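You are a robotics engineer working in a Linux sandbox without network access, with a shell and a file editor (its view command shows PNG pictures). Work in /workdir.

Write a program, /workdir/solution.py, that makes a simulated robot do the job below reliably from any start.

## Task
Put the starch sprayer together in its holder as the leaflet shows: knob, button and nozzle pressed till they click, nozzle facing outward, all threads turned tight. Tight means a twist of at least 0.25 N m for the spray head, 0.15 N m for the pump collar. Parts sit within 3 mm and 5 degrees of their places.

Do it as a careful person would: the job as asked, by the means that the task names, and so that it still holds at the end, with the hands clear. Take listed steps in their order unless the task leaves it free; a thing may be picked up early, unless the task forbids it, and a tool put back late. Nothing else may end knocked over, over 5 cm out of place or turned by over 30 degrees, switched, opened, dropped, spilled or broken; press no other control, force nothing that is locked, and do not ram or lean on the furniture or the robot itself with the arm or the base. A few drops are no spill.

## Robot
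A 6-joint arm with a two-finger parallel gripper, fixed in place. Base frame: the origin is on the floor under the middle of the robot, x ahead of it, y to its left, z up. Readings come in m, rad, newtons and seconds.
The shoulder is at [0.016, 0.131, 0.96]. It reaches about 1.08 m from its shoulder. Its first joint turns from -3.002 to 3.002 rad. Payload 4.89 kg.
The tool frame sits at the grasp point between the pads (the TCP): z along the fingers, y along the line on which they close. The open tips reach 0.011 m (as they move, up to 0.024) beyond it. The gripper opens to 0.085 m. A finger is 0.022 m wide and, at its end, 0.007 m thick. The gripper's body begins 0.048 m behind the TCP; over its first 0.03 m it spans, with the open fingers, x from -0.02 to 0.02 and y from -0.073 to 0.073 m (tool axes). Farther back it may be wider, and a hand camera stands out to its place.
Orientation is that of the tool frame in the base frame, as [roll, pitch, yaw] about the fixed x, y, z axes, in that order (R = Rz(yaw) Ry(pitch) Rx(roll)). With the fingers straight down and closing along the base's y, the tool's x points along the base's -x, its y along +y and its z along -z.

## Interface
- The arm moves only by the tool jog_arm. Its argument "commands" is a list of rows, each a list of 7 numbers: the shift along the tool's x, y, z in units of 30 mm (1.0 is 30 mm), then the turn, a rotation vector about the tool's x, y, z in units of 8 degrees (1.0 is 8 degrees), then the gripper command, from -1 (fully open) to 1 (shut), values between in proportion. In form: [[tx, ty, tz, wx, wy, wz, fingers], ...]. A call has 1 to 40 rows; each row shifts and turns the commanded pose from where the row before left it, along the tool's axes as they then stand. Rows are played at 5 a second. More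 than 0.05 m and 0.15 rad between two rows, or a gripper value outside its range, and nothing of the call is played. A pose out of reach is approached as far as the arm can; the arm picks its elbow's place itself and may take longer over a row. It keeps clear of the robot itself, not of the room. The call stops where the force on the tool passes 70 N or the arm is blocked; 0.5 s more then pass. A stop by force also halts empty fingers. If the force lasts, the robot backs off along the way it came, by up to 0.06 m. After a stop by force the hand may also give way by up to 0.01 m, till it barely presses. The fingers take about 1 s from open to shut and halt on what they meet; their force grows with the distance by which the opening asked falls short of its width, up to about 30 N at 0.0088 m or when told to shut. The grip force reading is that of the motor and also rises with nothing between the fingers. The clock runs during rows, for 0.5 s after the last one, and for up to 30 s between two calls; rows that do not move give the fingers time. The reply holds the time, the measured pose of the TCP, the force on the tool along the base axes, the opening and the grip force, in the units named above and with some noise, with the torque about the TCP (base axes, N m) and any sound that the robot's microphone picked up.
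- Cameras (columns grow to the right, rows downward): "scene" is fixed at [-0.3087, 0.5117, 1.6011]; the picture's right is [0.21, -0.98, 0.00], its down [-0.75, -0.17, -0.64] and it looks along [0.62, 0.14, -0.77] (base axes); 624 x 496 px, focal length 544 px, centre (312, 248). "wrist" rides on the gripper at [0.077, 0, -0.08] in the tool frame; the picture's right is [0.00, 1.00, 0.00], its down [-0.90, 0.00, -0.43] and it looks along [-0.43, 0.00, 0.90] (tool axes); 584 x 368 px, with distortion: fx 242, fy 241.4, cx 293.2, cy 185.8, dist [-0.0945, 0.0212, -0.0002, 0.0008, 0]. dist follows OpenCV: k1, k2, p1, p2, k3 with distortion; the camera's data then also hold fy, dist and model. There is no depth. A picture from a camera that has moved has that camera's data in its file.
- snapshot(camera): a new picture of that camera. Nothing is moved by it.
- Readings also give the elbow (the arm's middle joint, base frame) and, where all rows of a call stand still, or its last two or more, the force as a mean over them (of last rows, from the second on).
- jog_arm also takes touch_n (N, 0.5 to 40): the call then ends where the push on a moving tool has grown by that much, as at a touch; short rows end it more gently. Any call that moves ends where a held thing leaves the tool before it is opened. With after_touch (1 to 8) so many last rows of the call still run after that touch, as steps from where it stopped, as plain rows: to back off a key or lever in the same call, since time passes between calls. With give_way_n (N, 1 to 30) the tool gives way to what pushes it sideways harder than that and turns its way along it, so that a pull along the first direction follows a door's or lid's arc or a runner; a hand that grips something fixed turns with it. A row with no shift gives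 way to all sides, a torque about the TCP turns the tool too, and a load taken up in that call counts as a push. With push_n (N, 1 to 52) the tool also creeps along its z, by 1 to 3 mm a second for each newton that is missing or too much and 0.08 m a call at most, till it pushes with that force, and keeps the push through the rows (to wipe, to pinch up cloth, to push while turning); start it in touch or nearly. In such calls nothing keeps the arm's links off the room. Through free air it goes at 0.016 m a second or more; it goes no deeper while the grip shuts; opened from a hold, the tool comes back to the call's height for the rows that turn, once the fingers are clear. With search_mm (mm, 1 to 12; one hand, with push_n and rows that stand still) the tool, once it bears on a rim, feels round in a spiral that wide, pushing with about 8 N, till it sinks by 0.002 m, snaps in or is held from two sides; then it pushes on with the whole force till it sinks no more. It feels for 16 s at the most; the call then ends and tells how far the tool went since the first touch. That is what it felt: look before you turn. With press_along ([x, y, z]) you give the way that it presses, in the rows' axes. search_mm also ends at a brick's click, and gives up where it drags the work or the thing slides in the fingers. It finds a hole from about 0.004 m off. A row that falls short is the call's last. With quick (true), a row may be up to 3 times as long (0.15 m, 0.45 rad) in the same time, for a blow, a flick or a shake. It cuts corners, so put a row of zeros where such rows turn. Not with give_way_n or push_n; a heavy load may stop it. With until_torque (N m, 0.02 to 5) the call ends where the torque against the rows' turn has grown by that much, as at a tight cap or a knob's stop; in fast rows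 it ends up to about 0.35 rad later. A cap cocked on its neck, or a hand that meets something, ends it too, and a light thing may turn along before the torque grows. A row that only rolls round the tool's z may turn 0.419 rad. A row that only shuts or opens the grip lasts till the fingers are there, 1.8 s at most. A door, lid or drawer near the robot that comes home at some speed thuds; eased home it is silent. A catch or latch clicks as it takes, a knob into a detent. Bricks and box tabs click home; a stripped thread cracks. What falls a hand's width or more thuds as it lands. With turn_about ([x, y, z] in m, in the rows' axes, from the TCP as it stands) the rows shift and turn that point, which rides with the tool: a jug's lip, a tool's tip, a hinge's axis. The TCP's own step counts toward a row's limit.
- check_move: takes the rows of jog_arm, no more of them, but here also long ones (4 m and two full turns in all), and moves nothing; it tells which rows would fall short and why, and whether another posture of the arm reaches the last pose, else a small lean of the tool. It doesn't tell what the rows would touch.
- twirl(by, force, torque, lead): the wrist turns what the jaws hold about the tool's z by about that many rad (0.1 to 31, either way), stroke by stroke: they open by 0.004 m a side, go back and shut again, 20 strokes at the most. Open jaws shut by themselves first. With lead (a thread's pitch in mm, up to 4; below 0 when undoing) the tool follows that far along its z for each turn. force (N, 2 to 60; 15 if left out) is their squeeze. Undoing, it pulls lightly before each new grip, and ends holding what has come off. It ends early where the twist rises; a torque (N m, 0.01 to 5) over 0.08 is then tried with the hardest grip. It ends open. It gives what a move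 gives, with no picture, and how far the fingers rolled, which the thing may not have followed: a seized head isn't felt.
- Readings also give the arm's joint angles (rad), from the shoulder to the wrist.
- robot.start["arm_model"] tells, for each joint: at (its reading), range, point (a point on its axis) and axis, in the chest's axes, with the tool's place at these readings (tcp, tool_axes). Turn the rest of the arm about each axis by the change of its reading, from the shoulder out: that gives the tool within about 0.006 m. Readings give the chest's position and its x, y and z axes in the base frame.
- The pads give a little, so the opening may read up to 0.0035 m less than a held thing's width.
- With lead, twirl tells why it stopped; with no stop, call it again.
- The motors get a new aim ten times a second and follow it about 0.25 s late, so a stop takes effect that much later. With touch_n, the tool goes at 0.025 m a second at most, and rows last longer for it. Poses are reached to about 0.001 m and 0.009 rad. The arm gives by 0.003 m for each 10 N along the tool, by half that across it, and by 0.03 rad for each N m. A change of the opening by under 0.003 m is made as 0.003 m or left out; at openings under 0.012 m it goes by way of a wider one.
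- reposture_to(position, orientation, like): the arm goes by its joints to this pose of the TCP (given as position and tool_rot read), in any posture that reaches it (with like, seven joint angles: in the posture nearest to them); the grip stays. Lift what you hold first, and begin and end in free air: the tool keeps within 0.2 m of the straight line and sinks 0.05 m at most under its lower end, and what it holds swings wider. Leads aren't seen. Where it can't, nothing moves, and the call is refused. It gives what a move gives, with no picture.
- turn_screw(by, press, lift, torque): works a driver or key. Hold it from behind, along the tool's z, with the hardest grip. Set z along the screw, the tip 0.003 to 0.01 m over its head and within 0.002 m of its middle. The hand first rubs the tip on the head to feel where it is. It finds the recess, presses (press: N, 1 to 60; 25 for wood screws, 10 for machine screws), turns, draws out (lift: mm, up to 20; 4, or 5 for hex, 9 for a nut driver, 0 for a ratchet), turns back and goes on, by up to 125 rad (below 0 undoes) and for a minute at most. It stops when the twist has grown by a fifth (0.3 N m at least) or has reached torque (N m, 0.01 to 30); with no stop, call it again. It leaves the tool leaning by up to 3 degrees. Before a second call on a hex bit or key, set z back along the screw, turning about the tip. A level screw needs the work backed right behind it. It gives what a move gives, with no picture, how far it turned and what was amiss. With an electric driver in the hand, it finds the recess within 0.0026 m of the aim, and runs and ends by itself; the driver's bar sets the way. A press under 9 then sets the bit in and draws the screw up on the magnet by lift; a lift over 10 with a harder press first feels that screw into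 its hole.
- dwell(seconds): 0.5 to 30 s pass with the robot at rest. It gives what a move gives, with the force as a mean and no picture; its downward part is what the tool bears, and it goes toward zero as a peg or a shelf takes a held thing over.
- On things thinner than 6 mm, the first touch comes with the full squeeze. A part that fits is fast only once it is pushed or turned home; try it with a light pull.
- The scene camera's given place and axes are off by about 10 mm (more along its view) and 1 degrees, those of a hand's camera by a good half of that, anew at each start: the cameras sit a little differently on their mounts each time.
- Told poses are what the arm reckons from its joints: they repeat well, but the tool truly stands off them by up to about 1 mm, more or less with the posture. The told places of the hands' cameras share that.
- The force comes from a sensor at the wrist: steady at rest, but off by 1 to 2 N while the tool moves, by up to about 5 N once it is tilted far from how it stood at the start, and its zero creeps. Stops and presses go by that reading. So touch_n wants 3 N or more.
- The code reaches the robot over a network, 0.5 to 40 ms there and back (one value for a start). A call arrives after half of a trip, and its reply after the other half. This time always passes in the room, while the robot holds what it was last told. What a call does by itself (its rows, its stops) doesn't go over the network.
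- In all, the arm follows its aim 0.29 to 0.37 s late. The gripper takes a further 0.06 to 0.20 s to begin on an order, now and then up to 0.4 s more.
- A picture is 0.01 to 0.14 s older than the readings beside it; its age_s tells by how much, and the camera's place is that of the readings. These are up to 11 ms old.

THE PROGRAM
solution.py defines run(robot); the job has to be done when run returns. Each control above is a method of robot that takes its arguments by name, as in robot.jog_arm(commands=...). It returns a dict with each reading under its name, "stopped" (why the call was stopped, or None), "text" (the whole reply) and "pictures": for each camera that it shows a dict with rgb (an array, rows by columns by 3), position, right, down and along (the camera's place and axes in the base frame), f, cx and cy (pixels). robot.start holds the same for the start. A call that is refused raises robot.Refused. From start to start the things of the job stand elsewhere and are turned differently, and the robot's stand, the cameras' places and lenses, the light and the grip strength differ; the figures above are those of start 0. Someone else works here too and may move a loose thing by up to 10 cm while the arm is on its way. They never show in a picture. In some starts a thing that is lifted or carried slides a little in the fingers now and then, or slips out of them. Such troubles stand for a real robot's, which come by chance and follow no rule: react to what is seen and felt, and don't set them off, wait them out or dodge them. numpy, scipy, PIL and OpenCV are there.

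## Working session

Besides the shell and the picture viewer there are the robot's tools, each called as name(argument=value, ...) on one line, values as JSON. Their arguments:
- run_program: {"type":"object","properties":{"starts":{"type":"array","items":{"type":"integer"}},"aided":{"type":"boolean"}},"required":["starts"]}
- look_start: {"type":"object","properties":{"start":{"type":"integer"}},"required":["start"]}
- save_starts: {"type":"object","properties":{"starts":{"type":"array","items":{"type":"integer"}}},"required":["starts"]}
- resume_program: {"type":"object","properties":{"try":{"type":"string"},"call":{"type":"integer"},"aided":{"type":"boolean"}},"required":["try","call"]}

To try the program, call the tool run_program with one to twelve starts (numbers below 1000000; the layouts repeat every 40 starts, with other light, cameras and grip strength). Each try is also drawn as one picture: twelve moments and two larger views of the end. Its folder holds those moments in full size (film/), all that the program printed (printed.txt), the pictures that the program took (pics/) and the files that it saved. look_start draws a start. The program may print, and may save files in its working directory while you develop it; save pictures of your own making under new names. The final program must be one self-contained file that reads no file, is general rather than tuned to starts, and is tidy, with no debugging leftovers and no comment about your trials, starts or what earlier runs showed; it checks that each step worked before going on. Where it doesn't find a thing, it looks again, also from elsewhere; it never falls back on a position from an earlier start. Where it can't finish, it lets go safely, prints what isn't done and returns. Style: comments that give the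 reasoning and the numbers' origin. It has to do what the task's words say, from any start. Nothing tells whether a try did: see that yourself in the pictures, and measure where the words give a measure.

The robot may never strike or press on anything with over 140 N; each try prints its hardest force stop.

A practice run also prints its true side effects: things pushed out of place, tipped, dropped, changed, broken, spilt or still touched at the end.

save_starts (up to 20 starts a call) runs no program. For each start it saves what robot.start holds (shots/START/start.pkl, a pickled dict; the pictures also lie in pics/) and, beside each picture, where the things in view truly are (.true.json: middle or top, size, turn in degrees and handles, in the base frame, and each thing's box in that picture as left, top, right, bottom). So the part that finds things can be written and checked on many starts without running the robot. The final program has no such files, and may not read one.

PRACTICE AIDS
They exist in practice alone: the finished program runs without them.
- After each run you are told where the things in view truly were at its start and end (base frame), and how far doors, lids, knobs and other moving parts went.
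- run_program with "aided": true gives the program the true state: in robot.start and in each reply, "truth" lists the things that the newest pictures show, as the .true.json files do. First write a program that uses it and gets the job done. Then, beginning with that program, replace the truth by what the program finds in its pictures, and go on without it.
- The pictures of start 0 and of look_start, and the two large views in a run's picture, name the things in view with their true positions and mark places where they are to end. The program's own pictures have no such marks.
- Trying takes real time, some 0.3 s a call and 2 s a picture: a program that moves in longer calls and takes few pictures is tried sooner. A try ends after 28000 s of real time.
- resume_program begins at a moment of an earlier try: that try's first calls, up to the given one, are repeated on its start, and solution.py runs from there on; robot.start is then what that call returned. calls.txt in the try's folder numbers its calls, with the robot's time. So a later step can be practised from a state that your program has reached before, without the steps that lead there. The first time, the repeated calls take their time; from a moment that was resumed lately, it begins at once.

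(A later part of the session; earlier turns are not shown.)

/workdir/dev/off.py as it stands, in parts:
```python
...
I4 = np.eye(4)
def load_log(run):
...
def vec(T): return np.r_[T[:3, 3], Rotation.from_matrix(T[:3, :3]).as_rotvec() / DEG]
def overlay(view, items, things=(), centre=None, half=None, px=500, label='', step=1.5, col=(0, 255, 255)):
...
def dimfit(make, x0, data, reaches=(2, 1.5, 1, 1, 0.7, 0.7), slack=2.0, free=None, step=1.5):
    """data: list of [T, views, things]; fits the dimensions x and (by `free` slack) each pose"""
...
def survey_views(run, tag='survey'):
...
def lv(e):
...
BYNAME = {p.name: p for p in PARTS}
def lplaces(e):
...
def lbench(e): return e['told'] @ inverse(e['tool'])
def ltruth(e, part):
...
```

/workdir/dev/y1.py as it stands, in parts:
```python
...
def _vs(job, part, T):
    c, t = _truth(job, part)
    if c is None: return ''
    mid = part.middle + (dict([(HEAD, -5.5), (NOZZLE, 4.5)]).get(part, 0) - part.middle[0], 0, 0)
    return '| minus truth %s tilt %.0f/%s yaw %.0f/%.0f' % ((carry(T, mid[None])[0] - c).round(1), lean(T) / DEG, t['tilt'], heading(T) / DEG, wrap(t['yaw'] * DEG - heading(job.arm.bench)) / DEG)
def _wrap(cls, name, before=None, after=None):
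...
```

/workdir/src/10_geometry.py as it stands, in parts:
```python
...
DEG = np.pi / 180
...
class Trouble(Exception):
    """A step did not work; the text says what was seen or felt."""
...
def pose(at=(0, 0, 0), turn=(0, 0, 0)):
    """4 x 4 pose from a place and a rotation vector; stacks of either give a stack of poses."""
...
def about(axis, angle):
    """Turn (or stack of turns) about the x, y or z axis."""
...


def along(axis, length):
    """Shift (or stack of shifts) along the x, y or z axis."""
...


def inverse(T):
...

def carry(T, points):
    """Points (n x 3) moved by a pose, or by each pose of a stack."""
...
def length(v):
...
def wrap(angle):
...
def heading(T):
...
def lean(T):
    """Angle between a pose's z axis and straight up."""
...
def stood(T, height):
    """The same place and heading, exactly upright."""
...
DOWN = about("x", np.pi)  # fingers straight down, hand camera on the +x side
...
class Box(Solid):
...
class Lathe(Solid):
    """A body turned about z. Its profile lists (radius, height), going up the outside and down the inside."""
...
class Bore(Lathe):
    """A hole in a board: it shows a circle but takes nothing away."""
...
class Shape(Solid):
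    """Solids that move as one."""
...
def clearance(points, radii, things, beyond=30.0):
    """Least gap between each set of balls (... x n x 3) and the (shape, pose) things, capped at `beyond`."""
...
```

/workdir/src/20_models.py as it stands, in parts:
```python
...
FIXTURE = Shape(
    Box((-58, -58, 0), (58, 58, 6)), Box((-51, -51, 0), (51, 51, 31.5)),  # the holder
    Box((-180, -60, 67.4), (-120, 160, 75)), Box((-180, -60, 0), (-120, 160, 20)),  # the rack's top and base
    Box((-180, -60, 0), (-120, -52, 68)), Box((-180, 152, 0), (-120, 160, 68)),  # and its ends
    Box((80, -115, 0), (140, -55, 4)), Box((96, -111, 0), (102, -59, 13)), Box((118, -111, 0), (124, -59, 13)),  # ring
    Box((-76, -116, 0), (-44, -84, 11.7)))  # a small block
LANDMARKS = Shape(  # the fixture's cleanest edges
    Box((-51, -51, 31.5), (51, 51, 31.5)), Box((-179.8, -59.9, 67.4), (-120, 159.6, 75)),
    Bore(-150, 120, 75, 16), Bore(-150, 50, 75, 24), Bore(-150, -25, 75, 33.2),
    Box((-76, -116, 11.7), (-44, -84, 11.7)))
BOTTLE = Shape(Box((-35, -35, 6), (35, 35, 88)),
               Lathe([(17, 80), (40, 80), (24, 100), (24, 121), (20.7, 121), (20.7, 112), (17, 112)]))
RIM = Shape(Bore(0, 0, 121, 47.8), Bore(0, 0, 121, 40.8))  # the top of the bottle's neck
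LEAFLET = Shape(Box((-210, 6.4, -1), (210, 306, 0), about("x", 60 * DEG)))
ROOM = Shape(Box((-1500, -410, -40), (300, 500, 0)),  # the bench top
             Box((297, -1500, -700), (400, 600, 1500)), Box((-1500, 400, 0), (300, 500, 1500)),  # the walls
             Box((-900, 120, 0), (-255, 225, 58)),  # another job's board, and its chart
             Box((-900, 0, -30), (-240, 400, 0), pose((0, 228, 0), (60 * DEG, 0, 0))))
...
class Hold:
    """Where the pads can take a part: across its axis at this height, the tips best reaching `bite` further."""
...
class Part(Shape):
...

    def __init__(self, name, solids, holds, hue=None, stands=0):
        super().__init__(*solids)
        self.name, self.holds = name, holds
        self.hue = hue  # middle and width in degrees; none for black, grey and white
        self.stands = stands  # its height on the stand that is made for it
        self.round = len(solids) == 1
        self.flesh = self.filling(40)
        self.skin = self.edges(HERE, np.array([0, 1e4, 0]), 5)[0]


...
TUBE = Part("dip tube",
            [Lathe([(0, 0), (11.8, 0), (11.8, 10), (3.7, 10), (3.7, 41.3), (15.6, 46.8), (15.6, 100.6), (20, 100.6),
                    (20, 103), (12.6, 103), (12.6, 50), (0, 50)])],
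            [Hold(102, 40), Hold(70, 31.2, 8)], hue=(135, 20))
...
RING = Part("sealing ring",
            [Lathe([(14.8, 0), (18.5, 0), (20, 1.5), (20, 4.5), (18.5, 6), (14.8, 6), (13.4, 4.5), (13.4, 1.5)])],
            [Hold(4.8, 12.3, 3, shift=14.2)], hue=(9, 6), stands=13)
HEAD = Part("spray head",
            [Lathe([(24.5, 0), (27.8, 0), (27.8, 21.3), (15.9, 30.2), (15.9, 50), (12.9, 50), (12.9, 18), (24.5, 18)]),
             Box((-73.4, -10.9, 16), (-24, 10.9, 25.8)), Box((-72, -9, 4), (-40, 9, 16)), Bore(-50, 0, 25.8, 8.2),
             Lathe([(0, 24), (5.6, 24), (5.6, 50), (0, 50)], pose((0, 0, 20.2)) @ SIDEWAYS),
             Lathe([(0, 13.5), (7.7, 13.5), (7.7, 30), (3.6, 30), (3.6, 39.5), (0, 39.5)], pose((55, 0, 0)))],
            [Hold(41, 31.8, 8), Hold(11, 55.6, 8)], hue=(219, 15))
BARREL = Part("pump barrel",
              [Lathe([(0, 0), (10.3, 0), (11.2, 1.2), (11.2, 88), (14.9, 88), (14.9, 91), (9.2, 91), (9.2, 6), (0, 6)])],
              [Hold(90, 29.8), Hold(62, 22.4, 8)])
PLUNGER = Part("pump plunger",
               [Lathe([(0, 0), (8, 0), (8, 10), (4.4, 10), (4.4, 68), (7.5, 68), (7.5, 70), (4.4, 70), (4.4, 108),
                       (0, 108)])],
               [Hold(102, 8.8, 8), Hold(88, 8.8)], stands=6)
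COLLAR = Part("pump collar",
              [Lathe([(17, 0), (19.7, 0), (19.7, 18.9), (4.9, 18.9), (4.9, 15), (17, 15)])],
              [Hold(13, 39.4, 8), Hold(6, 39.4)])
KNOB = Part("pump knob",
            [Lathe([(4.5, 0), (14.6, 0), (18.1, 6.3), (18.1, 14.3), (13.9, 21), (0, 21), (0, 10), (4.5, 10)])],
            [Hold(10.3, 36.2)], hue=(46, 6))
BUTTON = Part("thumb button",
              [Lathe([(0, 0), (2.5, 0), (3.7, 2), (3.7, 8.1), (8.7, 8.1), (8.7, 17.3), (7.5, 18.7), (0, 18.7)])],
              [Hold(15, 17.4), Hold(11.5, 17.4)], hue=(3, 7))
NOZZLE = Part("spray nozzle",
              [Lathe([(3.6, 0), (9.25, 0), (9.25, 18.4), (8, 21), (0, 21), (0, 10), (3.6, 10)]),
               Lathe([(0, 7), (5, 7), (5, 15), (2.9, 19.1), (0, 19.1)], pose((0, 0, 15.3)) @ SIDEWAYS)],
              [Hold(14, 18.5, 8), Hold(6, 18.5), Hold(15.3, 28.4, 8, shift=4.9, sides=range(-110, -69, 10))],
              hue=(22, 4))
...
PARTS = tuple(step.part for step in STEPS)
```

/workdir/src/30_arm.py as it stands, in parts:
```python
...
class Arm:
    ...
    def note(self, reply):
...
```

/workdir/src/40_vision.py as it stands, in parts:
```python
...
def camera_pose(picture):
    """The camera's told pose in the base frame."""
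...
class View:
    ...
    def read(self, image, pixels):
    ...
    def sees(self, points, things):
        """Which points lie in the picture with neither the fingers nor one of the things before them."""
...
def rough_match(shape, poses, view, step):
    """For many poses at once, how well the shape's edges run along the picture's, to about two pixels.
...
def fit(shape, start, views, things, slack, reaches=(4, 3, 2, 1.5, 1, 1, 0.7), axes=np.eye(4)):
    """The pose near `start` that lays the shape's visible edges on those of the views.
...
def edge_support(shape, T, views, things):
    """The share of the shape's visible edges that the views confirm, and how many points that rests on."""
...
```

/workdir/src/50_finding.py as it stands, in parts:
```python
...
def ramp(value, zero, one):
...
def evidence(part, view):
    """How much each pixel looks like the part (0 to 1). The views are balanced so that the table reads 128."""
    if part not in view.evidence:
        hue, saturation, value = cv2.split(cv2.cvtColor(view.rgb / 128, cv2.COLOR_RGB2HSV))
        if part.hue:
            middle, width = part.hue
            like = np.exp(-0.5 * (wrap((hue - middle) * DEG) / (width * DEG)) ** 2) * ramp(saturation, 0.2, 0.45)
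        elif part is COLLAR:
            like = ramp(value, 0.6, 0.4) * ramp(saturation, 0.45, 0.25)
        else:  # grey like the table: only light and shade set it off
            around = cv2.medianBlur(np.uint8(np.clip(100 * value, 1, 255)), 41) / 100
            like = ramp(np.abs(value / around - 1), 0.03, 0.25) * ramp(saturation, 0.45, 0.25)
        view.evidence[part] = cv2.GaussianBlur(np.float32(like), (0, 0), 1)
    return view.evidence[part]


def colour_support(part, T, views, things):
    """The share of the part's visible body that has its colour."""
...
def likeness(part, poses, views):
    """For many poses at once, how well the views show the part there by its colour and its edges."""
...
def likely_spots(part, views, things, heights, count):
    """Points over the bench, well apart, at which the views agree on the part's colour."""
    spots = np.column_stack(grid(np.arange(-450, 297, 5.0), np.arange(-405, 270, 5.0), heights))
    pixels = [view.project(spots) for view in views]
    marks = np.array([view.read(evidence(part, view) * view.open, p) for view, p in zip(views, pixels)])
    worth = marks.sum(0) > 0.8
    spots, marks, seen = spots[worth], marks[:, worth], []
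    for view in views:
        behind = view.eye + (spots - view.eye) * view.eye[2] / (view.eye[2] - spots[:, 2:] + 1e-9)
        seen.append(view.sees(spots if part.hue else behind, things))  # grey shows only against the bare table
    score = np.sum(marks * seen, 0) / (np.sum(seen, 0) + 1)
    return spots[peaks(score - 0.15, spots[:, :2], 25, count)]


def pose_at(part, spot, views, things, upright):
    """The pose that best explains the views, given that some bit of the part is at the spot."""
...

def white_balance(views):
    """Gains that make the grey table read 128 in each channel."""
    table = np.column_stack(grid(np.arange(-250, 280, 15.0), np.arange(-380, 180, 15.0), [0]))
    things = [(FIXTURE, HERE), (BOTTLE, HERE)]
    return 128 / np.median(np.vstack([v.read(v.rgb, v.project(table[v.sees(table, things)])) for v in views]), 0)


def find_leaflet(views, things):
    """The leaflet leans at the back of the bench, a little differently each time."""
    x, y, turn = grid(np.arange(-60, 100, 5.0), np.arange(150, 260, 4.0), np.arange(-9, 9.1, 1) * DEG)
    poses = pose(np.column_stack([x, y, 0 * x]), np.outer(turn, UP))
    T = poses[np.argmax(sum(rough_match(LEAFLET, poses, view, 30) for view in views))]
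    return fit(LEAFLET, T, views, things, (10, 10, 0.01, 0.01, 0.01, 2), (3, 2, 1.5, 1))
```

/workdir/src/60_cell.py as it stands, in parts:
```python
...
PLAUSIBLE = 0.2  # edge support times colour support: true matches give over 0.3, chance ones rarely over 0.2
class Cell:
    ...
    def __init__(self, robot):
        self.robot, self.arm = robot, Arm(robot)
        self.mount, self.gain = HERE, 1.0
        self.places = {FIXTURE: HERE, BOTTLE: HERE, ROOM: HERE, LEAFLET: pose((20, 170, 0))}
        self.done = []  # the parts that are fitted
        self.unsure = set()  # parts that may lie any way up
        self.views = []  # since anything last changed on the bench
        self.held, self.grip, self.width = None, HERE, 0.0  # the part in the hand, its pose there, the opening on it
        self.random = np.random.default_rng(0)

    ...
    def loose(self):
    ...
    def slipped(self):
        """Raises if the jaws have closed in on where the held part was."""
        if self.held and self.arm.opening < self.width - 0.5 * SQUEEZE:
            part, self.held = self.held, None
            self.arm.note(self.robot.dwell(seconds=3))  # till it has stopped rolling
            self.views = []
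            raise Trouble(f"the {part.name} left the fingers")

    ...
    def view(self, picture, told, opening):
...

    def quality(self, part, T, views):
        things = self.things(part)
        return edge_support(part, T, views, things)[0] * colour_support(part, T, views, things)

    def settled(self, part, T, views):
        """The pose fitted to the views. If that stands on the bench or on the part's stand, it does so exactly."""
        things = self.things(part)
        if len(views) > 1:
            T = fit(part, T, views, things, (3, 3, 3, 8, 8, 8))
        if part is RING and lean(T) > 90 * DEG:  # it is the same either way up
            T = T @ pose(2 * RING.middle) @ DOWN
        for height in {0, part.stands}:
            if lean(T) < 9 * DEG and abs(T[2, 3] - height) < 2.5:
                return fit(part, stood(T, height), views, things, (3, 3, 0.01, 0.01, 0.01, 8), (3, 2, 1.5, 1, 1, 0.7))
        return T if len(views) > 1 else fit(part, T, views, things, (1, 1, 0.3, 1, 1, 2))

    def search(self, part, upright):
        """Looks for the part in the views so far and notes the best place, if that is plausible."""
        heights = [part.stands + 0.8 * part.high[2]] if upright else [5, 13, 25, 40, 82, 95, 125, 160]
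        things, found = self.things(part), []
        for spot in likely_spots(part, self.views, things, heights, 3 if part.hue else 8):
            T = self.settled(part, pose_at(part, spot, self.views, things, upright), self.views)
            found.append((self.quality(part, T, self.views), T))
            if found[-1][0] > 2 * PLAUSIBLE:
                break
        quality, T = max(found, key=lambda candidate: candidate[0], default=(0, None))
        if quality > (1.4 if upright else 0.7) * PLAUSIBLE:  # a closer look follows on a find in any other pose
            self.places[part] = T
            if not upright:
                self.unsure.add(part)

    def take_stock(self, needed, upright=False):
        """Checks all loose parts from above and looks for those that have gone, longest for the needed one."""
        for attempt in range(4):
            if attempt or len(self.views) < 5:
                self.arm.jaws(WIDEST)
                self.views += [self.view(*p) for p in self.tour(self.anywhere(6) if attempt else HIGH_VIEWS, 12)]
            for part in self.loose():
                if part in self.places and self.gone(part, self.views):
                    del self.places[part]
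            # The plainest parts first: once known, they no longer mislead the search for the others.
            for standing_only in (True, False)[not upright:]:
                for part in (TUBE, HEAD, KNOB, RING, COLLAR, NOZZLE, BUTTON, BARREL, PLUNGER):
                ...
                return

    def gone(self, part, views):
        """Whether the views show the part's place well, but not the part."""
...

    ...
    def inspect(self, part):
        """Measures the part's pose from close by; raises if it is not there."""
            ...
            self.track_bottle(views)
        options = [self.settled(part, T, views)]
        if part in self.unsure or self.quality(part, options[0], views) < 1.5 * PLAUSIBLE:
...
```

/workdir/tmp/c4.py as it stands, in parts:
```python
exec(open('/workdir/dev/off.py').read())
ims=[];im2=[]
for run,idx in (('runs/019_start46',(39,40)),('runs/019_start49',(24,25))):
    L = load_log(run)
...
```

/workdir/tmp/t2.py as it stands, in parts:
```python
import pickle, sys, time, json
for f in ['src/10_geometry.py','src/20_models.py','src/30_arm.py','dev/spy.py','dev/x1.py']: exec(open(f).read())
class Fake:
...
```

View /workdir/tmp/c1.png

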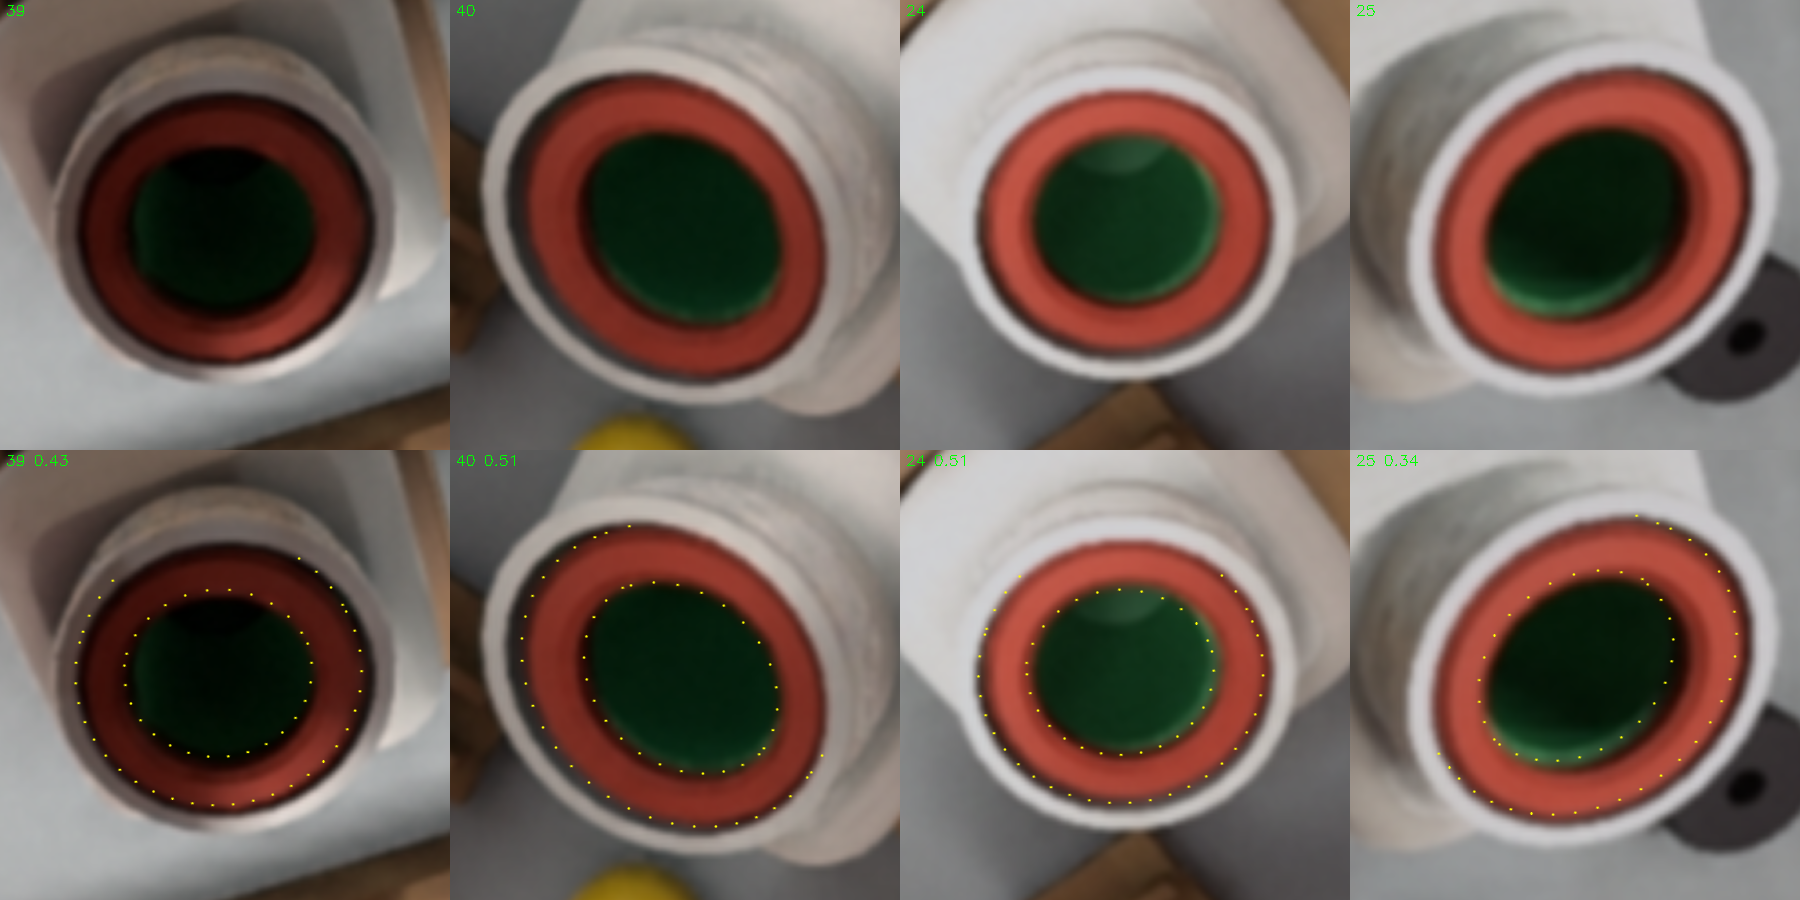

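```bash
cd /workdir; export OMP_NUM_THREADS=1 OPENBLAS_NUM_THREADS=1; cat > tmp/c5.py <<'E'
exec(open('/workdir/dev/off.py').read())
LA=load_log('runs/019_start46'); LB=load_log('runs/019_start49')
def item(L, idx, part, T=None):
    P=lplaces(L[idx[-1]]); return [P[part] if T is None else P[BOTTLE]@T, [lv(L[k]) for k in idx], [(s,X) for s,X in P.items() if s is not part]]
def ring(ri,ro,c,h): return Shape(Lathe([(ri+c, 0), (ro-c, 0), (ro, c), (ro, h-c), (ro-c, h), (ri+c, h), (ri, h-c), (ri, c)]))
D=[item(LA,(35,36,37),RING),item(LB,(20,21,22),RING)]
print(dimfit(ring,(13.4,20,1.5,6),D,free=[2,2,.01,.01,.01,.01]))
D=[item(LA,(39,40),RING,pose((0,0,114))),item(LB,(24,25),RING,pose((0,0,114)))]
print(dimfit(ring,(13.0,19.5,1.5,6),D,free=[2,2,.01,.01,.01,.01]))
for R in (ring(13.4,20,1.5,6),ring(13.1,19.7,1.5,6),ring(13.1,19.4,1.8,6)):
  for T,V,th in D:
    X=fit(R,T,V,th,(3,3,3,8,8,8)); print(vec(X), edge_support(R,X,V,th))
ims=[]
for L,i in ((LA,35),(LA,36),(LB,20),(LB,22)):
    e=L[i]; T=lplaces(L[i+1 if i!=22 else i])[RING]; ims.append(overlay(lv(e),[],centre=T[:3,3]+(0,0,3),half=30,px=450))
cv2.imwrite('tmp/c1.png',np.hstack(ims))
E
python tmp/c5.py
```

```text
[13.5  19.88  1.78  6.47]
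[13.19 19.72  2.5   7.33]
[ -0.9    0.97 115.62  -1.34   2.04   0.01] (np.float64(0.7077023998635882), 195)
[ -0.57   0.29 117.09  -1.13  -1.67   0.02] (np.float64(0.7321915416544412), 208)
[ -0.53   1.13 116.     2.18   2.8   -0.01] (np.float64(0.6742963138160952), 209)
[ -1.     1.13 115.9    0.84   1.12  -0.  ] (np.float64(0.6451833136588377), 191)
[ -0.56   1.13 116.62   1.46   4.22  -0.  ] (np.float64(0.7073654023355984), 228)
[ -0.86   0.6  116.18   2.44   0.63  -0.01] (np.float64(0.6842337016993201), 218)
```

View /workdir/tmp/c1.png

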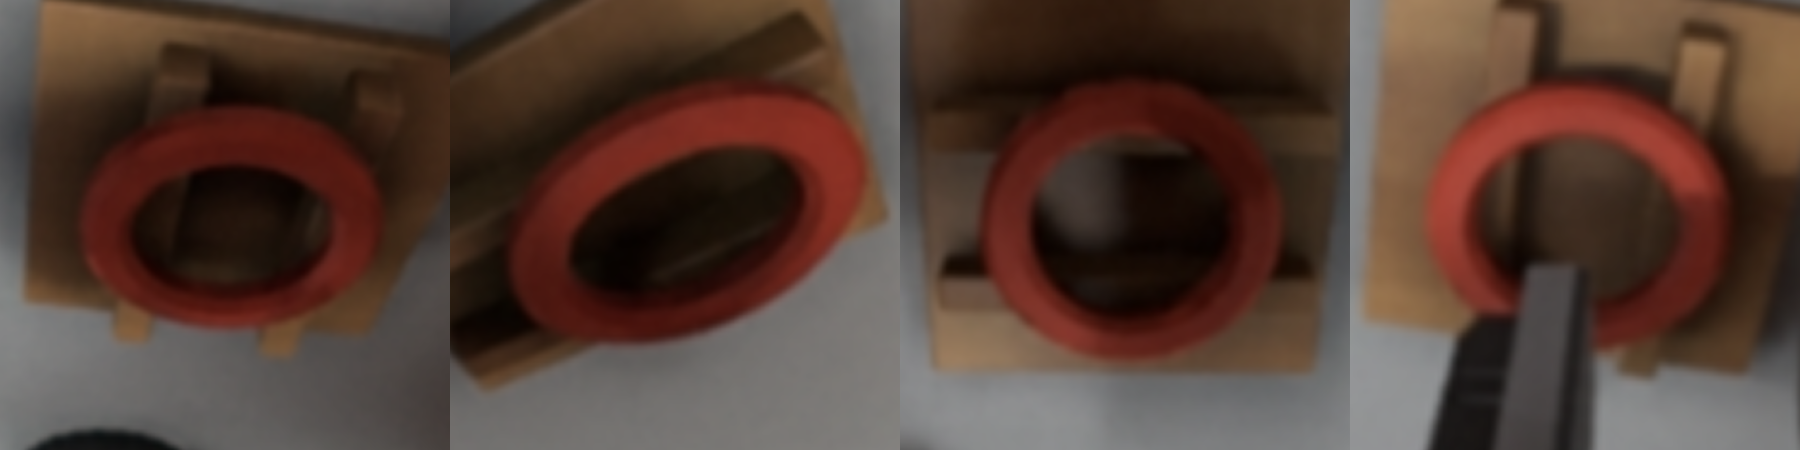

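```bash
cd /workdir; export OMP_NUM_THREADS=1 OPENBLAS_NUM_THREADS=1; cat > tmp/c5.py <<'E'
exec(open('/workdir/dev/off.py').read())
LA=load_log('runs/019_start46'); LB=load_log('runs/019_start49')
def item(L, idx, part, T=None):
    P=lplaces(L[idx[-1]]); return [P[part] if T is None else P[BOTTLE]@T, [lv(L[k]) for k in idx], [(s,X) for s,X in P.items() if s is not part]]
def ring(ri,ro,c,h,co=None):
    co=co or c; return Shape(Lathe([(ri+c, 0), (ro-co, 0), (ro, co), (ro, h-co), (ro-co, h), (ri+c, h), (ri, h-c), (ri, c)]))
B2=Shape(Box((-35, -35, 6), (35, 35, 88)), Lathe([(17, 80), (40, 80), (24, 100), (24, 121), (18, 121), (18, 112), (17, 112)]))
D=[item(LA,(39,40),RING,pose((0,0,114))),item(LB,(24,25),RING,pose((0,0,114)))]
S=[item(LA,(35,36),RING),item(LB,(20,21),RING)]
def ring2(ri,rt,ro,h,z1): return Shape(Lathe([(rt,0),(ro,0),(ro,h),(rt,h),(ri,z1),(ri,h-z1)]))
print(dimfit(ring2,(13.4,14.5,19.8,6,4),[list(s) for s in S],free=[2,2,.01,.01,.01,.01]))
for R in (ring(13.4,20,1.5,6),ring(13.3,20,1.0,6),ring(13.5,19.9,.01,6),ring2(13.3,14,19.6,6,4.5)):
  print()
  for T,V,th in D:
    th=[(B2 if s is BOTTLE else s,X) for s,X in th]
    X=fit(R,T,V,th,(3,3,3,8,8,8)); print(vec(X), edge_support(R,X,V,th))
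  for T,V,th in S:
    X=fit(R,T,V,th,(3,3,3,8,8,8)); print(vec(X), edge_support(R,X,V,th))
E
python tmp/c5.py
```

```text
[13.34 15.52 19.93  5.02  3.24]

[ -0.72   1.1  116.25  -0.01   2.74  -0.02] (np.float64(0.6647790677323074), 108)
[  0.16   0.28 115.14  -0.37  -4.98  -0.  ] (np.float64(0.7291576346486595), 109)
[108.14 -78.85  13.48  -0.03   0.84 -66.41] (np.float64(0.7355345083903917), 234)
[109.33 -85.56  12.87  -0.55  -0.61 -33.81] (np.float64(0.7267332788164979), 230)

[  0.03   1.2  114.61   0.6   -3.76   0.02] (np.float64(0.5850786182846), 88)
[  0.43  -0.13 114.37  -2.46  -5.99  -0.02] (np.float64(0.6893661733911486), 106)
[108.26 -78.88  13.17  -0.31   2.01 -66.41] (np.float64(0.6584830589216043), 232)
[109.28 -85.61  12.52  -0.57  -0.46 -33.81] (np.float64(0.6394011655700105), 227)

[  0.18   0.97 115.3   -1.35  -2.49   0.01] (np.float64(0.5866653425915389), 127)
[  0.23  -0.1  114.29  -1.32  -3.57   0.01] (np.float64(0.6318414911269199), 113)
[108.1  -78.83  12.42  -0.26   0.85 -66.43] (np.float64(0.6019063700335439), 201)
[109.22 -85.6   11.65  -0.19  -0.51 -33.81] (np.float64(0.624002379851227), 194)

[  0.56   1.01 115.41  -1.27  -6.82   0.05] (np.float64(0.5657875320307039), 238)
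[  0.56  -0.23 113.86  -6.13  -2.53   0.06] (np.float64(0.5950471540204462), 208)
[107.69 -78.66  12.51   0.27  -0.91 -66.4 ] (np.float64(0.4694071164062281), 340)
[108.87 -85.78  13.15   3.77   3.8  -33.83] (np.float64(0.5607117438371243), 359)
```

```bash
cd /workdir; python - <<'E'
import re
def sub(f, a, b):
    s=open(f).read(); assert s.count(a)==1, (f, a, s.count(a)); open(f,'w').write(s.replace(a,b))
M='src/20_models.py'
sub(M,'''LEAFLET = Shape(Box((-210, 6.4, -1), (210, 306, 0), about("x", 60 * DEG)))
''','''SHEET = Shape(Box((-210, 6.4, -1), (210, 306, 0), about("x", 60 * DEG)))
LEAFLET = Shape(Box((-210, -60, -200), (210, 306, 0), about("x", 60 * DEG)))  # the sheet and the room behind it
''')
sub(M,'''    def __init__(self, name, solids, holds, hue=None, stands=0):
        super().__init__(*solids)
        self.name, self.holds = name, holds
        self.hue = hue  # middle and width in degrees; none for black, grey and white
''','''    def __init__(self, name, solids, holds, colour, stands=0):
        super().__init__(*solids)
        self.name, self.holds = name, holds
        self.colour = colour  # "black", "grey", or the middle and the width of its hue in degrees
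''')
s=open(M).read().replace('hue=(','colour=(')
s=s.replace('[Hold(90, 29.8), Hold(62, 22.4, 8)])','[Hold(90, 29.8), Hold(62, 22.4, 8)], colour="grey")').replace('Hold(88, 8.8)], stands=6)','Hold(88, 8.8)], colour="grey", stands=6)').replace('Hold(6, 39.4)])','Hold(6, 39.4)], colour="black")')
open(M,'w').write(s)
F='src/50_finding.py'
sub(F,'''        if part.hue:
            middle, width = part.hue
            like = np.exp(-0.5 * (wrap((hue - middle) * DEG) / (width * DEG)) ** 2) * ramp(saturation, 0.2, 0.45)
        elif part is COLLAR:
            like = ramp(value, 0.6, 0.4) * ramp(saturation, 0.45, 0.25)
        else:  # grey like the table: only light and shade set it off
            around = cv2.medianBlur(np.uint8(np.clip(100 * value, 1, 255)), 41) / 100
            like = ramp(np.abs(value / around - 1), 0.03, 0.25) * ramp(saturation, 0.45, 0.25)
''','''        if part.colour == "black":
            like = ramp(value, 0.6, 0.4) * ramp(saturation, 0.45, 0.25)
        elif part.colour == "grey":  # like the table: only light and shade set it off
            around = cv2.medianBlur(np.uint8(np.clip(100 * value, 1, 255)), 41) / 100
            like = ramp(np.abs(value / around - 1), 0.03, 0.25) * ramp(saturation, 0.45, 0.25)
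        else:
            middle, width = part.colour
            like = np.exp(-0.5 * (wrap((hue - middle) * DEG) / (width * DEG)) ** 2) * ramp(saturation, 0.2, 0.45)
''')
sub(F,'''        seen.append(view.sees(spots if part.hue else behind, things))  # grey shows only against the bare table''',
'''        seen.append(view.sees(behind if part.colour in ("black", "grey") else spots, things))  # against bare table''')
sub(F,'''def white_balance(views):''','''def other_ways(part, T, views, may_flip):
    """The pose T with those that are easily taken for it: end for end, and spun about the part's axis."""
    ends = [T, T @ along("z", part.high[2]) @ DOWN][:1 + may_flip]
    spins = [end @ about("z", np.arange(0, 360, 3) * DEG) for end in ends if not part.round]
    return ends + [poses[np.argmax(likeness(part, poses, views))] for poses in spins]


def white_balance(views):''')
sub(F,'rough_match(LEAFLET, poses','rough_match(SHEET, poses'); sub(F,'return fit(LEAFLET, T,','return fit(SHEET, T,')
C='src/60_cell.py'
s=open(C).read()
a=s.index('    def quality(self'); b=s.index('    def settled(')
s=s[:a]+'''    def quality(self, part, T, views):
        """Edge support times colour support. Grey says nothing on a grey table, so there the edges count twice."""
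        things = self.things(part)
        edges = edge_support(part, T, views, things)[0]
        return edges * (edges if part.colour == "grey" else colour_support(part, T, views, things))

    def best_of(self, part, guesses, views):
        """The best quality that fits from these guesses reach, and its pose. Upright gets the benefit of doubt."""
        fits = [self.settled(part, T, views) for T in guesses]
        return max(((self.quality(part, T, views), T) for T in fits),
                   key=lambda found: found[0] * (1.1 if lean(found[1]) < 10 * DEG else 1))

'''+s[b:]
a=s.index('    def search(self'); b=s.index('    def take_stock(')
s=s[:a]+'''    def search(self, part, upright):
        """Looks for the part in the views so far, first where it is likeliest, and notes a plausible place."""
        heights = [part.stands + 0.8 * part.high[2]] if upright else [5, 13, 25, 40, 82, 95, 125, 160]
        things = self.things(part)
        found = [self.best_of(part, [T], self.views) for T in self.likeliest.get(part, [])]
        for spot in likely_spots(part, self.views, things, heights, 8 if part.colour in ("black", "grey") else 3):
            if any(quality > 2 * PLAUSIBLE for quality, _ in found):
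                break
            guess = pose_at(part, spot, self.views, things, upright)
            quality, T = self.best_of(part, other_ways(part, guess, self.views, not upright), self.views)
            if upright or abs(clearance(carry(T, part.skin), 0, things)) < 5:  # it neither floats nor is sunk in
                found.append((quality, T))
        quality, T = max(found, key=lambda candidate: candidate[0], default=(0, None))
        if quality > (1.2 if upright else 0.6) * PLAUSIBLE:  # a closer look follows on any find
            self.places[part] = T

'''+s[b:]
s=s.replace('''                    del self.places[part]
            # The plainest''','''                    self.lose(part)
            # The plainest''')
a=s.index('    def gone(self'); 
s=s[:a]+'''    def lose(self, part, *likeliest):
        """Forgets where the part is, and which way up."""
        self.places.pop(part, None)
        self.unsure.add(part)
        self.likeliest[part] = likeliest or self.likeliest.get(part, [])

'''+s[a:]
a=s.index('        options = [self.settled(part, T, views)]')
s=s[:a]+'''        unsure = part in self.unsure
        quality, T = self.best_of(part, other_ways(part, T, views, unsure), views)
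        if unsure or quality < 1.5 * PLAUSIBLE:
            other = pose_at(part, points.mean(0), views, self.things(part), False)
            quality, T = self.best_of(part, [T] + other_ways(part, other, views, True), views)
        if quality < PLAUSIBLE:
            self.lose(part)
            raise Trouble(f"the {part.name} is not where it was thought to be")
        self.places[part] = T
        self.unsure.discard(part)
'''
s=s.replace('''        self.unsure = set()  # parts that may lie any way up
''','''        self.unsure = set()  # parts that may lie any way up
        self.likeliest = {}  # for each part, the poses at which to look first should it get lost
''')
s=s.replace('''            part, self.held = self.held, None
            self.arm.note(self.robot.dwell''','''            part, self.held = self.held, None
            self.lose(part)
            self.arm.note(self.robot.dwell''')
open(C,'w').write(s)
sub(C,'''    def lose(self, part, *likeliest):''','''    def lose(self, part):''')
sub(C,'''        self.likeliest[part] = likeliest or self.likeliest.get(part, [])
''','')
E
grep -n "hue" src/*.py | head; cat tmp/a7.py
```

```text
src/20_models.py:45:        self.colour = colour  # "black", "grey", or the middle and the width of its hue in degrees
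src/50_finding.py:63:        hue, saturation, value = cv2.split(cv2.cvtColor(view.rgb / 128, cv2.COLOR_RGB2HSV))
src/50_finding.py:71:            like = np.exp(-0.5 * (wrap((hue - middle) * DEG) / (width * DEG)) ** 2) * ramp(saturation, 0.2, 0.45)
exec(open('/workdir/dev/off.py').read())
for run in sorted(glob.glob('runs/01[67]_start*')):
    if not os.path.exists(run+'/log.pkl'): continue
    V,P,_=survey_views(run); th=[(FIXTURE,I4),(BOTTLE,I4),(ROOM,I4)]; th.append((LEAFLET,find_leaflet(V,th[:2])))
    print(run)
    for part in (TUBE,HEAD,KNOB,RING,COLLAR,NOZZLE,BUTTON,BARREL):
        t=time.time(); o=[]
        S=likely_spots(part,V,th,[part.stands+part.high[2]*0.8],3 if part.hue else 6)
        for sp in S:
            T=pose_at(part,sp,V,th,True); T=fit(part,T,V,th,(3,3,.01,.01,.01,10),(2,1.5,1))
            e=vec(inverse(P[part])@T) if part in P else np.zeros(6)
            o.append((edge_support(part,T,V,th)[0],colour_support(part,T,V,th),length(e[:2]),e[5],T))
        best=max(o,key=lambda c:c[0]*c[1]); th.append((part,best[4]))
        print('  %-13s'%part.name,'%.1fs'%(time.time()-t),' | '.join('%.2f %.2f %.1f'%c[:3]+(' %.0f'%c[3] if part in(HEAD,NOZZLE) else '') for c in o), 'BAD' if best[2]>2 else '')
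```

```bash
cd /workdir; export OMP_NUM_THREADS=1 OPENBLAS_NUM_THREADS=1; cat >> dev/off.py <<'E'
class _NoArm:
    def jaws(s, *a): pass
def mk_cell(places, views=(), done=(), cls=None):
    c = (cls or Cell).__new__(cls or Cell); c.places = dict(places); c.views = list(views); c.done = list(done); c.unsure = set(); c.held = None; c.likeliest = {}
    c.random = np.random.default_rng(0); c.arm = _NoArm(); c.tour = lambda *a: []; c.fast = set(); return c
def all_views(L):
    """gives every wrist picture of a y1 log its camera, tool and gain"""
    ref = [e for e in L if 'camera' in e][-1]; bench = lbench(ref); mount = inverse(inverse(bench) @ camera_pose(ref['pic'])) @ ref['camera']
    for e in L:
        if e['cam'] == 'wrist': e.update(camera=inverse(bench) @ camera_pose(e['pic']) @ mount, tool=inverse(bench) @ e['told'], gain=ref['gain'])
    return bench
E
cat > tmp/c6.py <<'E'
exec(open('/workdir/dev/off.py').read())
for run in sorted(glob.glob('runs/01[67]_start*'))[int(sys.argv[1])::2]:
    if not os.path.exists(run+'/log.pkl'): continue
    V,P,_=survey_views(run); pl={FIXTURE:I4,BOTTLE:I4,ROOM:I4}; pl[LEAFLET]=find_leaflet(V,[(FIXTURE,I4),(BOTTLE,I4)])
    c=mk_cell(pl,V); t=time.time()
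    for part in (TUBE, HEAD, KNOB, RING, COLLAR, NOZZLE, BUTTON, BARREL, PLUNGER): c.search(part,True)
    print(run[5:],len(V),'%.0fs'%(time.time()-t),' '.join('%s:%s'%(p.name.split()[1][:4], 'LOST' if p not in c.places else '%.2f/%.1f%s%s'%(c.quality(p,c.places[p],V),length((c.places[p]-P.get(p,I4))[:2,3]), '' if p.round else '/%.0f'%(wrap(heading(c.places[p])-heading(P[p]))/DEG),'G' if c.gone(p,V[:6]) else '')) for p in PARTS))
E
python tmp/c6.py 0 > tmp/o0 & python tmp/c6.py 1; wait; cat tmp/o0
```

```text
016_start50 9 9s tube:0.45/1.2 ring:0.59/1.3 head:0.62/0.9/0 barr:0.43/2.0 plun:LOST coll:0.60/1.5 knob:0.67/1.3 butt:0.69/1.4 nozz:0.68/1.9/-0
016_start54 9 9s tube:0.44/0.7 ring:0.61/0.5 head:0.57/0.8/-0 barr:0.50/0.5 plun:0.55/0.3 coll:0.33/0.3 knob:0.67/0.8 butt:0.79/0.6 nozz:0.72/0.2/-1
016_start65 9 10s tube:0.35/0.8 ring:0.55/0.8 head:0.57/0.8/-0 barr:0.34/0.9 plun:LOST coll:0.55/1.2 knob:0.63/0.8 butt:0.72/1.2 nozz:0.69/1.0/-0
016_start78 9 8s tube:0.38/0.8 ring:0.64/0.9 head:0.63/0.4/0 barr:0.56/0.2 plun:LOST coll:0.52/0.9 knob:0.62/1.1 butt:0.76/1.1 nozz:0.72/0.9/1
017_start47 9 7s tube:0.41/0.4 ring:0.58/0.5 head:0.57/0.3/0 barr:0.44/0.6 plun:LOST coll:0.63/1.1 knob:0.66/0.9 butt:0.73/0.4 nozz:0.65/0.6/-0
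016_start45 9 8s tube:0.42/1.0 ring:0.61/0.4 head:0.61/0.4/-0 barr:0.53/0.4 plun:LOST coll:0.61/0.7 knob:0.67/0.6 butt:0.82/0.2 nozz:0.73/0.3/0
016_start53 9 12s tube:0.36/0.3 ring:0.58/0.9 head:0.47/0.7/0 barr:0.38/0.8 plun:LOST coll:0.49/2.2 knob:0.62/0.7 butt:0.74/0.3 nozz:0.67/1.0/0
016_start56 9 7s tube:0.47/0.3 ring:0.56/0.6 head:0.60/0.8/1 barr:0.47/0.9 plun:LOST coll:0.58/0.7 knob:0.65/0.8 butt:0.77/0.1 nozz:0.62/0.5/1
016_start68 9 8s tube:0.49/1.6 ring:0.62/1.1 head:0.59/1.5/-0 barr:0.35/0.9 plun:0.51/0.5 coll:0.59/1.9 knob:0.62/1.5 butt:0.59/0.5 nozz:0.69/1.3/-0
017_start40 9 7s tube:0.47/0.7 ring:0.64/0.2 head:0.64/0.2/0 barr:0.54/0.4 plun:LOST coll:0.67/0.7 knob:0.72/0.5 butt:0.84/0.5 nozz:0.76/0.3/-0
017_start55 9 8s tube:0.40/0.6 ring:0.59/0.4 head:0.61/1.0/-0 barr:0.47/0.6 plun:LOST coll:0.57/0.3 knob:0.67/0.6 butt:0.77/0.3 nozz:0.71/0.2/1
```

```bash
cd /workdir; export OMP_NUM_THREADS=1 OPENBLAS_NUM_THREADS=1; python - <<'E'
def sub(f, a, b):
    s=open(f).read(); assert s.count(a)==1, (f, a, s.count(a)); open(f,'w').write(s.replace(a,b))
sub('src/20_models.py','''LANDMARKS = Shape(  # the fixture's cleanest edges
    Box((-51, -51, 31.5), (51, 51, 31.5)), Box((-179.8, -59.9, 67.4), (-120, 159.6, 75)),
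    Bore(-150, 120, 75, 16), Bore(-150, 50, 75, 24), Bore(-150, -25, 75, 33.2),
    Box((-76, -116, 11.7), (-44, -84, 11.7)))''','''RACK_HOLES = (Bore(-150, 120, 75, 16), Bore(-150, 50, 75, 24), Bore(-150, -25, 75, 33.2))
LANDMARKS = Shape(  # the fixture's cleanest edges
    Box((-51, -51, 31.5), (51, 51, 31.5)), Box((-179.8, -59.9, 67.4), (-120, 159.6, 75)), *RACK_HOLES,
    Box((-76, -116, 11.7), (-44, -84, 11.7)))''')
sub('src/60_cell.py','''        self.likeliest = {}  # for each part, the poses at which to look first should it get lost
''','''        # Where to look first for a part: later, where it was taken from and where it was going.
        self.likeliest = {PLUNGER: [stood(hole.at, PLUNGER.stands) for hole in RACK_HOLES]}
''')
E
sed -i 's/c.likeliest = {}/c.likeliest = {PLUNGER: [stood(hole.at, PLUNGER.stands) for hole in RACK_HOLES]}/' dev/off.py
cat > tmp/c7.py <<'E'
exec(open('/workdir/dev/off.py').read())
run=sys.argv[1]; L=load_log(run); all_views(L)
def err(part,T,idx):
    tr=[t for t in (ltruth(L[k],part) for k in idx) if t]
    if not tr: return '?'
    mid=part.middle+(dict([(HEAD,-5.5),(NOZZLE,4.5)]).get(part,0)-part.middle[0],0,0)
    return 'err %.1f tilt %.0f/%.0f'%(length(carry(T,mid[None])[0]-tr[0][0]),lean(T)/DEG,tr[0][1])
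i=0; seen=0
while i<len(L):
    e=L[i]; j=i
    while j<len(L) and L[j]['tag']==e['tag'] and (j-i<3 or 'inspect' not in e['tag']) and ('places' not in e or np.allclose(L[j]['places'].get(e['tag'][8:],I4),e['places'].get(e['tag'][8:],I4))): j+=1
    idx=range(i,j); t=time.time()
    if e['tag'].startswith('take_stock') and j-i==6 and i>14:
        P=lplaces([x for x in L[:i] if 'places' in x][-1]); done=[p for p in PARTS if p in P and length(P[p][:2,3])<5]
        c=mk_cell(P,[lv(L[k]) for k in idx],done); c.take_stock([])
        print(i,'stock %.0fs'%(time.time()-t),'; '.join('%s %s'%(p.name,'LOST' if p not in c.places else '%.2f '%c.quality(p,c.places[p],c.views)+err(p,c.places[p],idx)) for p in c.loose() if p not in P or p in c.unsure or p is PLUNGER))
    if e['tag'].startswith('inspect') and 'places' in e and seen<26:
        seen+=1; part=BYNAME[e['tag'][8:]]; P=lplaces(e); V=[lv(L[k]) for k in idx]
        c=mk_cell(P,[],[p for p in PARTS[:PARTS.index(part)]]); c.look_closely=lambda *a:V
        if len(V)==3: c.unsure.add(part)
        try: c.inspect(part); print(i,len(V),part.name,'%.0fs'%(time.time()-t),'q %.2f'%c.quality(part,c.places[part],V),err(part,c.places[part],idx),'yaw %.0f'%(heading(c.places[part])/DEG) if part is HEAD else '')
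        except Trouble as tr: print(i,len(V),tr,'start was',err(part,P[part],idx))
    i=j
E
python tmp/c7.py runs/019_start46 > tmp/o0 2>&1 & python tmp/c7.py runs/019_start49; wait; cat tmp/o0
```

```text
14 2 dip tube 0s q 0.37 err 1.4 tilt 0/0 
18 2 dip tube 0s q 0.57 err 1.4 tilt 1/0 
20 2 sealing ring 0s q 0.66 err 1.0 tilt 0/0 
24 2 sealing ring 0s q 0.60 err 3.0 tilt 3/0 
26 2 spray head 0s q 0.57 err 1.0 tilt 0/0 yaw -7
30 2 spray head 0s q 0.57 err 0.9 tilt 0/0 yaw 5
32 2 spray head 0s q 0.58 err 1.1 tilt 0/0 yaw -3
34 2 pump barrel 0s q 0.40 err 1.4 tilt 0/0 
36 3 pump barrel 1s q 0.40 err 1.4 tilt 0/0 
41 3 pump barrel 1s q 0.37 err 1.1 tilt 88/88 
44 stock 2s pump plunger 0.49 err 0.9 tilt 0/0
50 3 pump barrel 1s q 0.30 err 1.3 tilt 88/88 
53 3 pump barrel 1s q 0.27 err 1.3 tilt 89/88 
56 3 pump barrel 1s q 0.27 err 1.5 tilt 88/88 
59 3 pump barrel 1s q 0.28 err 0.9 tilt 88/88 
62 3 pump barrel 0s q 0.25 err 559.1 tilt 89/88 
65 3 pump barrel 1s q 0.35 err 1.2 tilt 88/88 
68 3 the pump barrel is not where it was thought to be start was err 537.4 tilt 138/88
71 3 pump barrel 1s q 0.29 err 1.0 tilt 88/88 
74 3 pump barrel 1s q 0.30 err 0.8 tilt 88/88 
77 3 pump barrel 1s q 0.30 err 1.4 tilt 88/88 
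80 3 pump barrel 1s q 0.29 err 0.9 tilt 88/88 
83 3 the pump barrel is not where it was thought to be start was err 404.6 tilt 100/88
90 3 the pump barrel is not where it was thought to be start was err 531.7 tilt 19/88
14 2 dip tube 0s q 0.34 err 1.1 tilt 0/0 
17 stock 3s dip tube 0.47 err 0.8 tilt 86/86; pump plunger 0.50 err 1.3 tilt 0/0
23 3 dip tube 1s q 0.41 err 1.0 tilt 86/86 
28 3 dip tube 1s q 0.38 err 1.0 tilt 0/0 
33 2 dip tube 0s q 0.43 err 0.8 tilt 1/0 
35 2 sealing ring 0s q 0.56 err 0.6 tilt 0/0 
39 2 sealing ring 0s q 0.63 err 1.9 tilt 3/0 
41 2 spray head 1s q 0.52 err 0.9 tilt 0/0 yaw 135
44 stock 4s spray head 0.61 err 0.4 tilt 0/0; pump plunger 0.54 err 1.3 tilt 0/0
50 3 spray head 2s q 0.55 err 0.6 tilt 0/0 yaw 107
55 2 spray head 0s q 0.59 err 1.7 tilt 0/0 yaw -169
57 2 spray head 0s q 0.56 err 0.8 tilt 0/0 yaw 178
59 2 pump barrel 0s q 0.33 err 1.2 tilt 0/0 
64 stock 6s pump barrel 0.37 err 1.1 tilt 87/88; pump plunger 0.49 err 1.3 tilt 0/0
70 3 pump barrel 1s q 0.33 err 1.2 tilt 88/88 
73 3 pump barrel 1s q 0.29 err 1.2 tilt 88/88 
76 3 pump barrel 1s q 0.31 err 0.7 tilt 87/88 
79 3 the pump barrel is not where it was thought to be start was err 243.3 tilt 73/88
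82 3 the pump barrel is not where it was thought to be start was err 427.0 tilt 46/88
85 2 the pump barrel is not where it was thought to be start was err 445.0 tilt 145/88
87 stock 2s pump barrel 0.43 err 1.3 tilt 87/88; pump plunger 0.37 err 1.3 tilt 0/0
93 3 the pump barrel is not where it was thought to be start was err 250.3 tilt 77/88
96 3 pump barrel 1s q 0.32 err 0.8 tilt 87/88 
100 stock 1s pump plunger 0.51 err 1.3 tilt 0/0
106 2 pump barrel 0s q 0.34 err 1.1 tilt 88/88 
108 3 pump barrel 1s q 0.35 err 0.9 tilt 87/88 
111 3 pump barrel 1s q 0.36 err 0.8 tilt 87/88 
114 3 the pump barrel is not where it was thought to be start was err 447.5 tilt 46/88
117 3 pump barrel 1s q 0.30 err 1.4 tilt 87/88 
120 3 the pump barrel is not where it was thought to be start was err 478.0 tilt 131/88
123 3 the pump barrel is not where it was thought to be start was err 474.5 tilt 18/88
```

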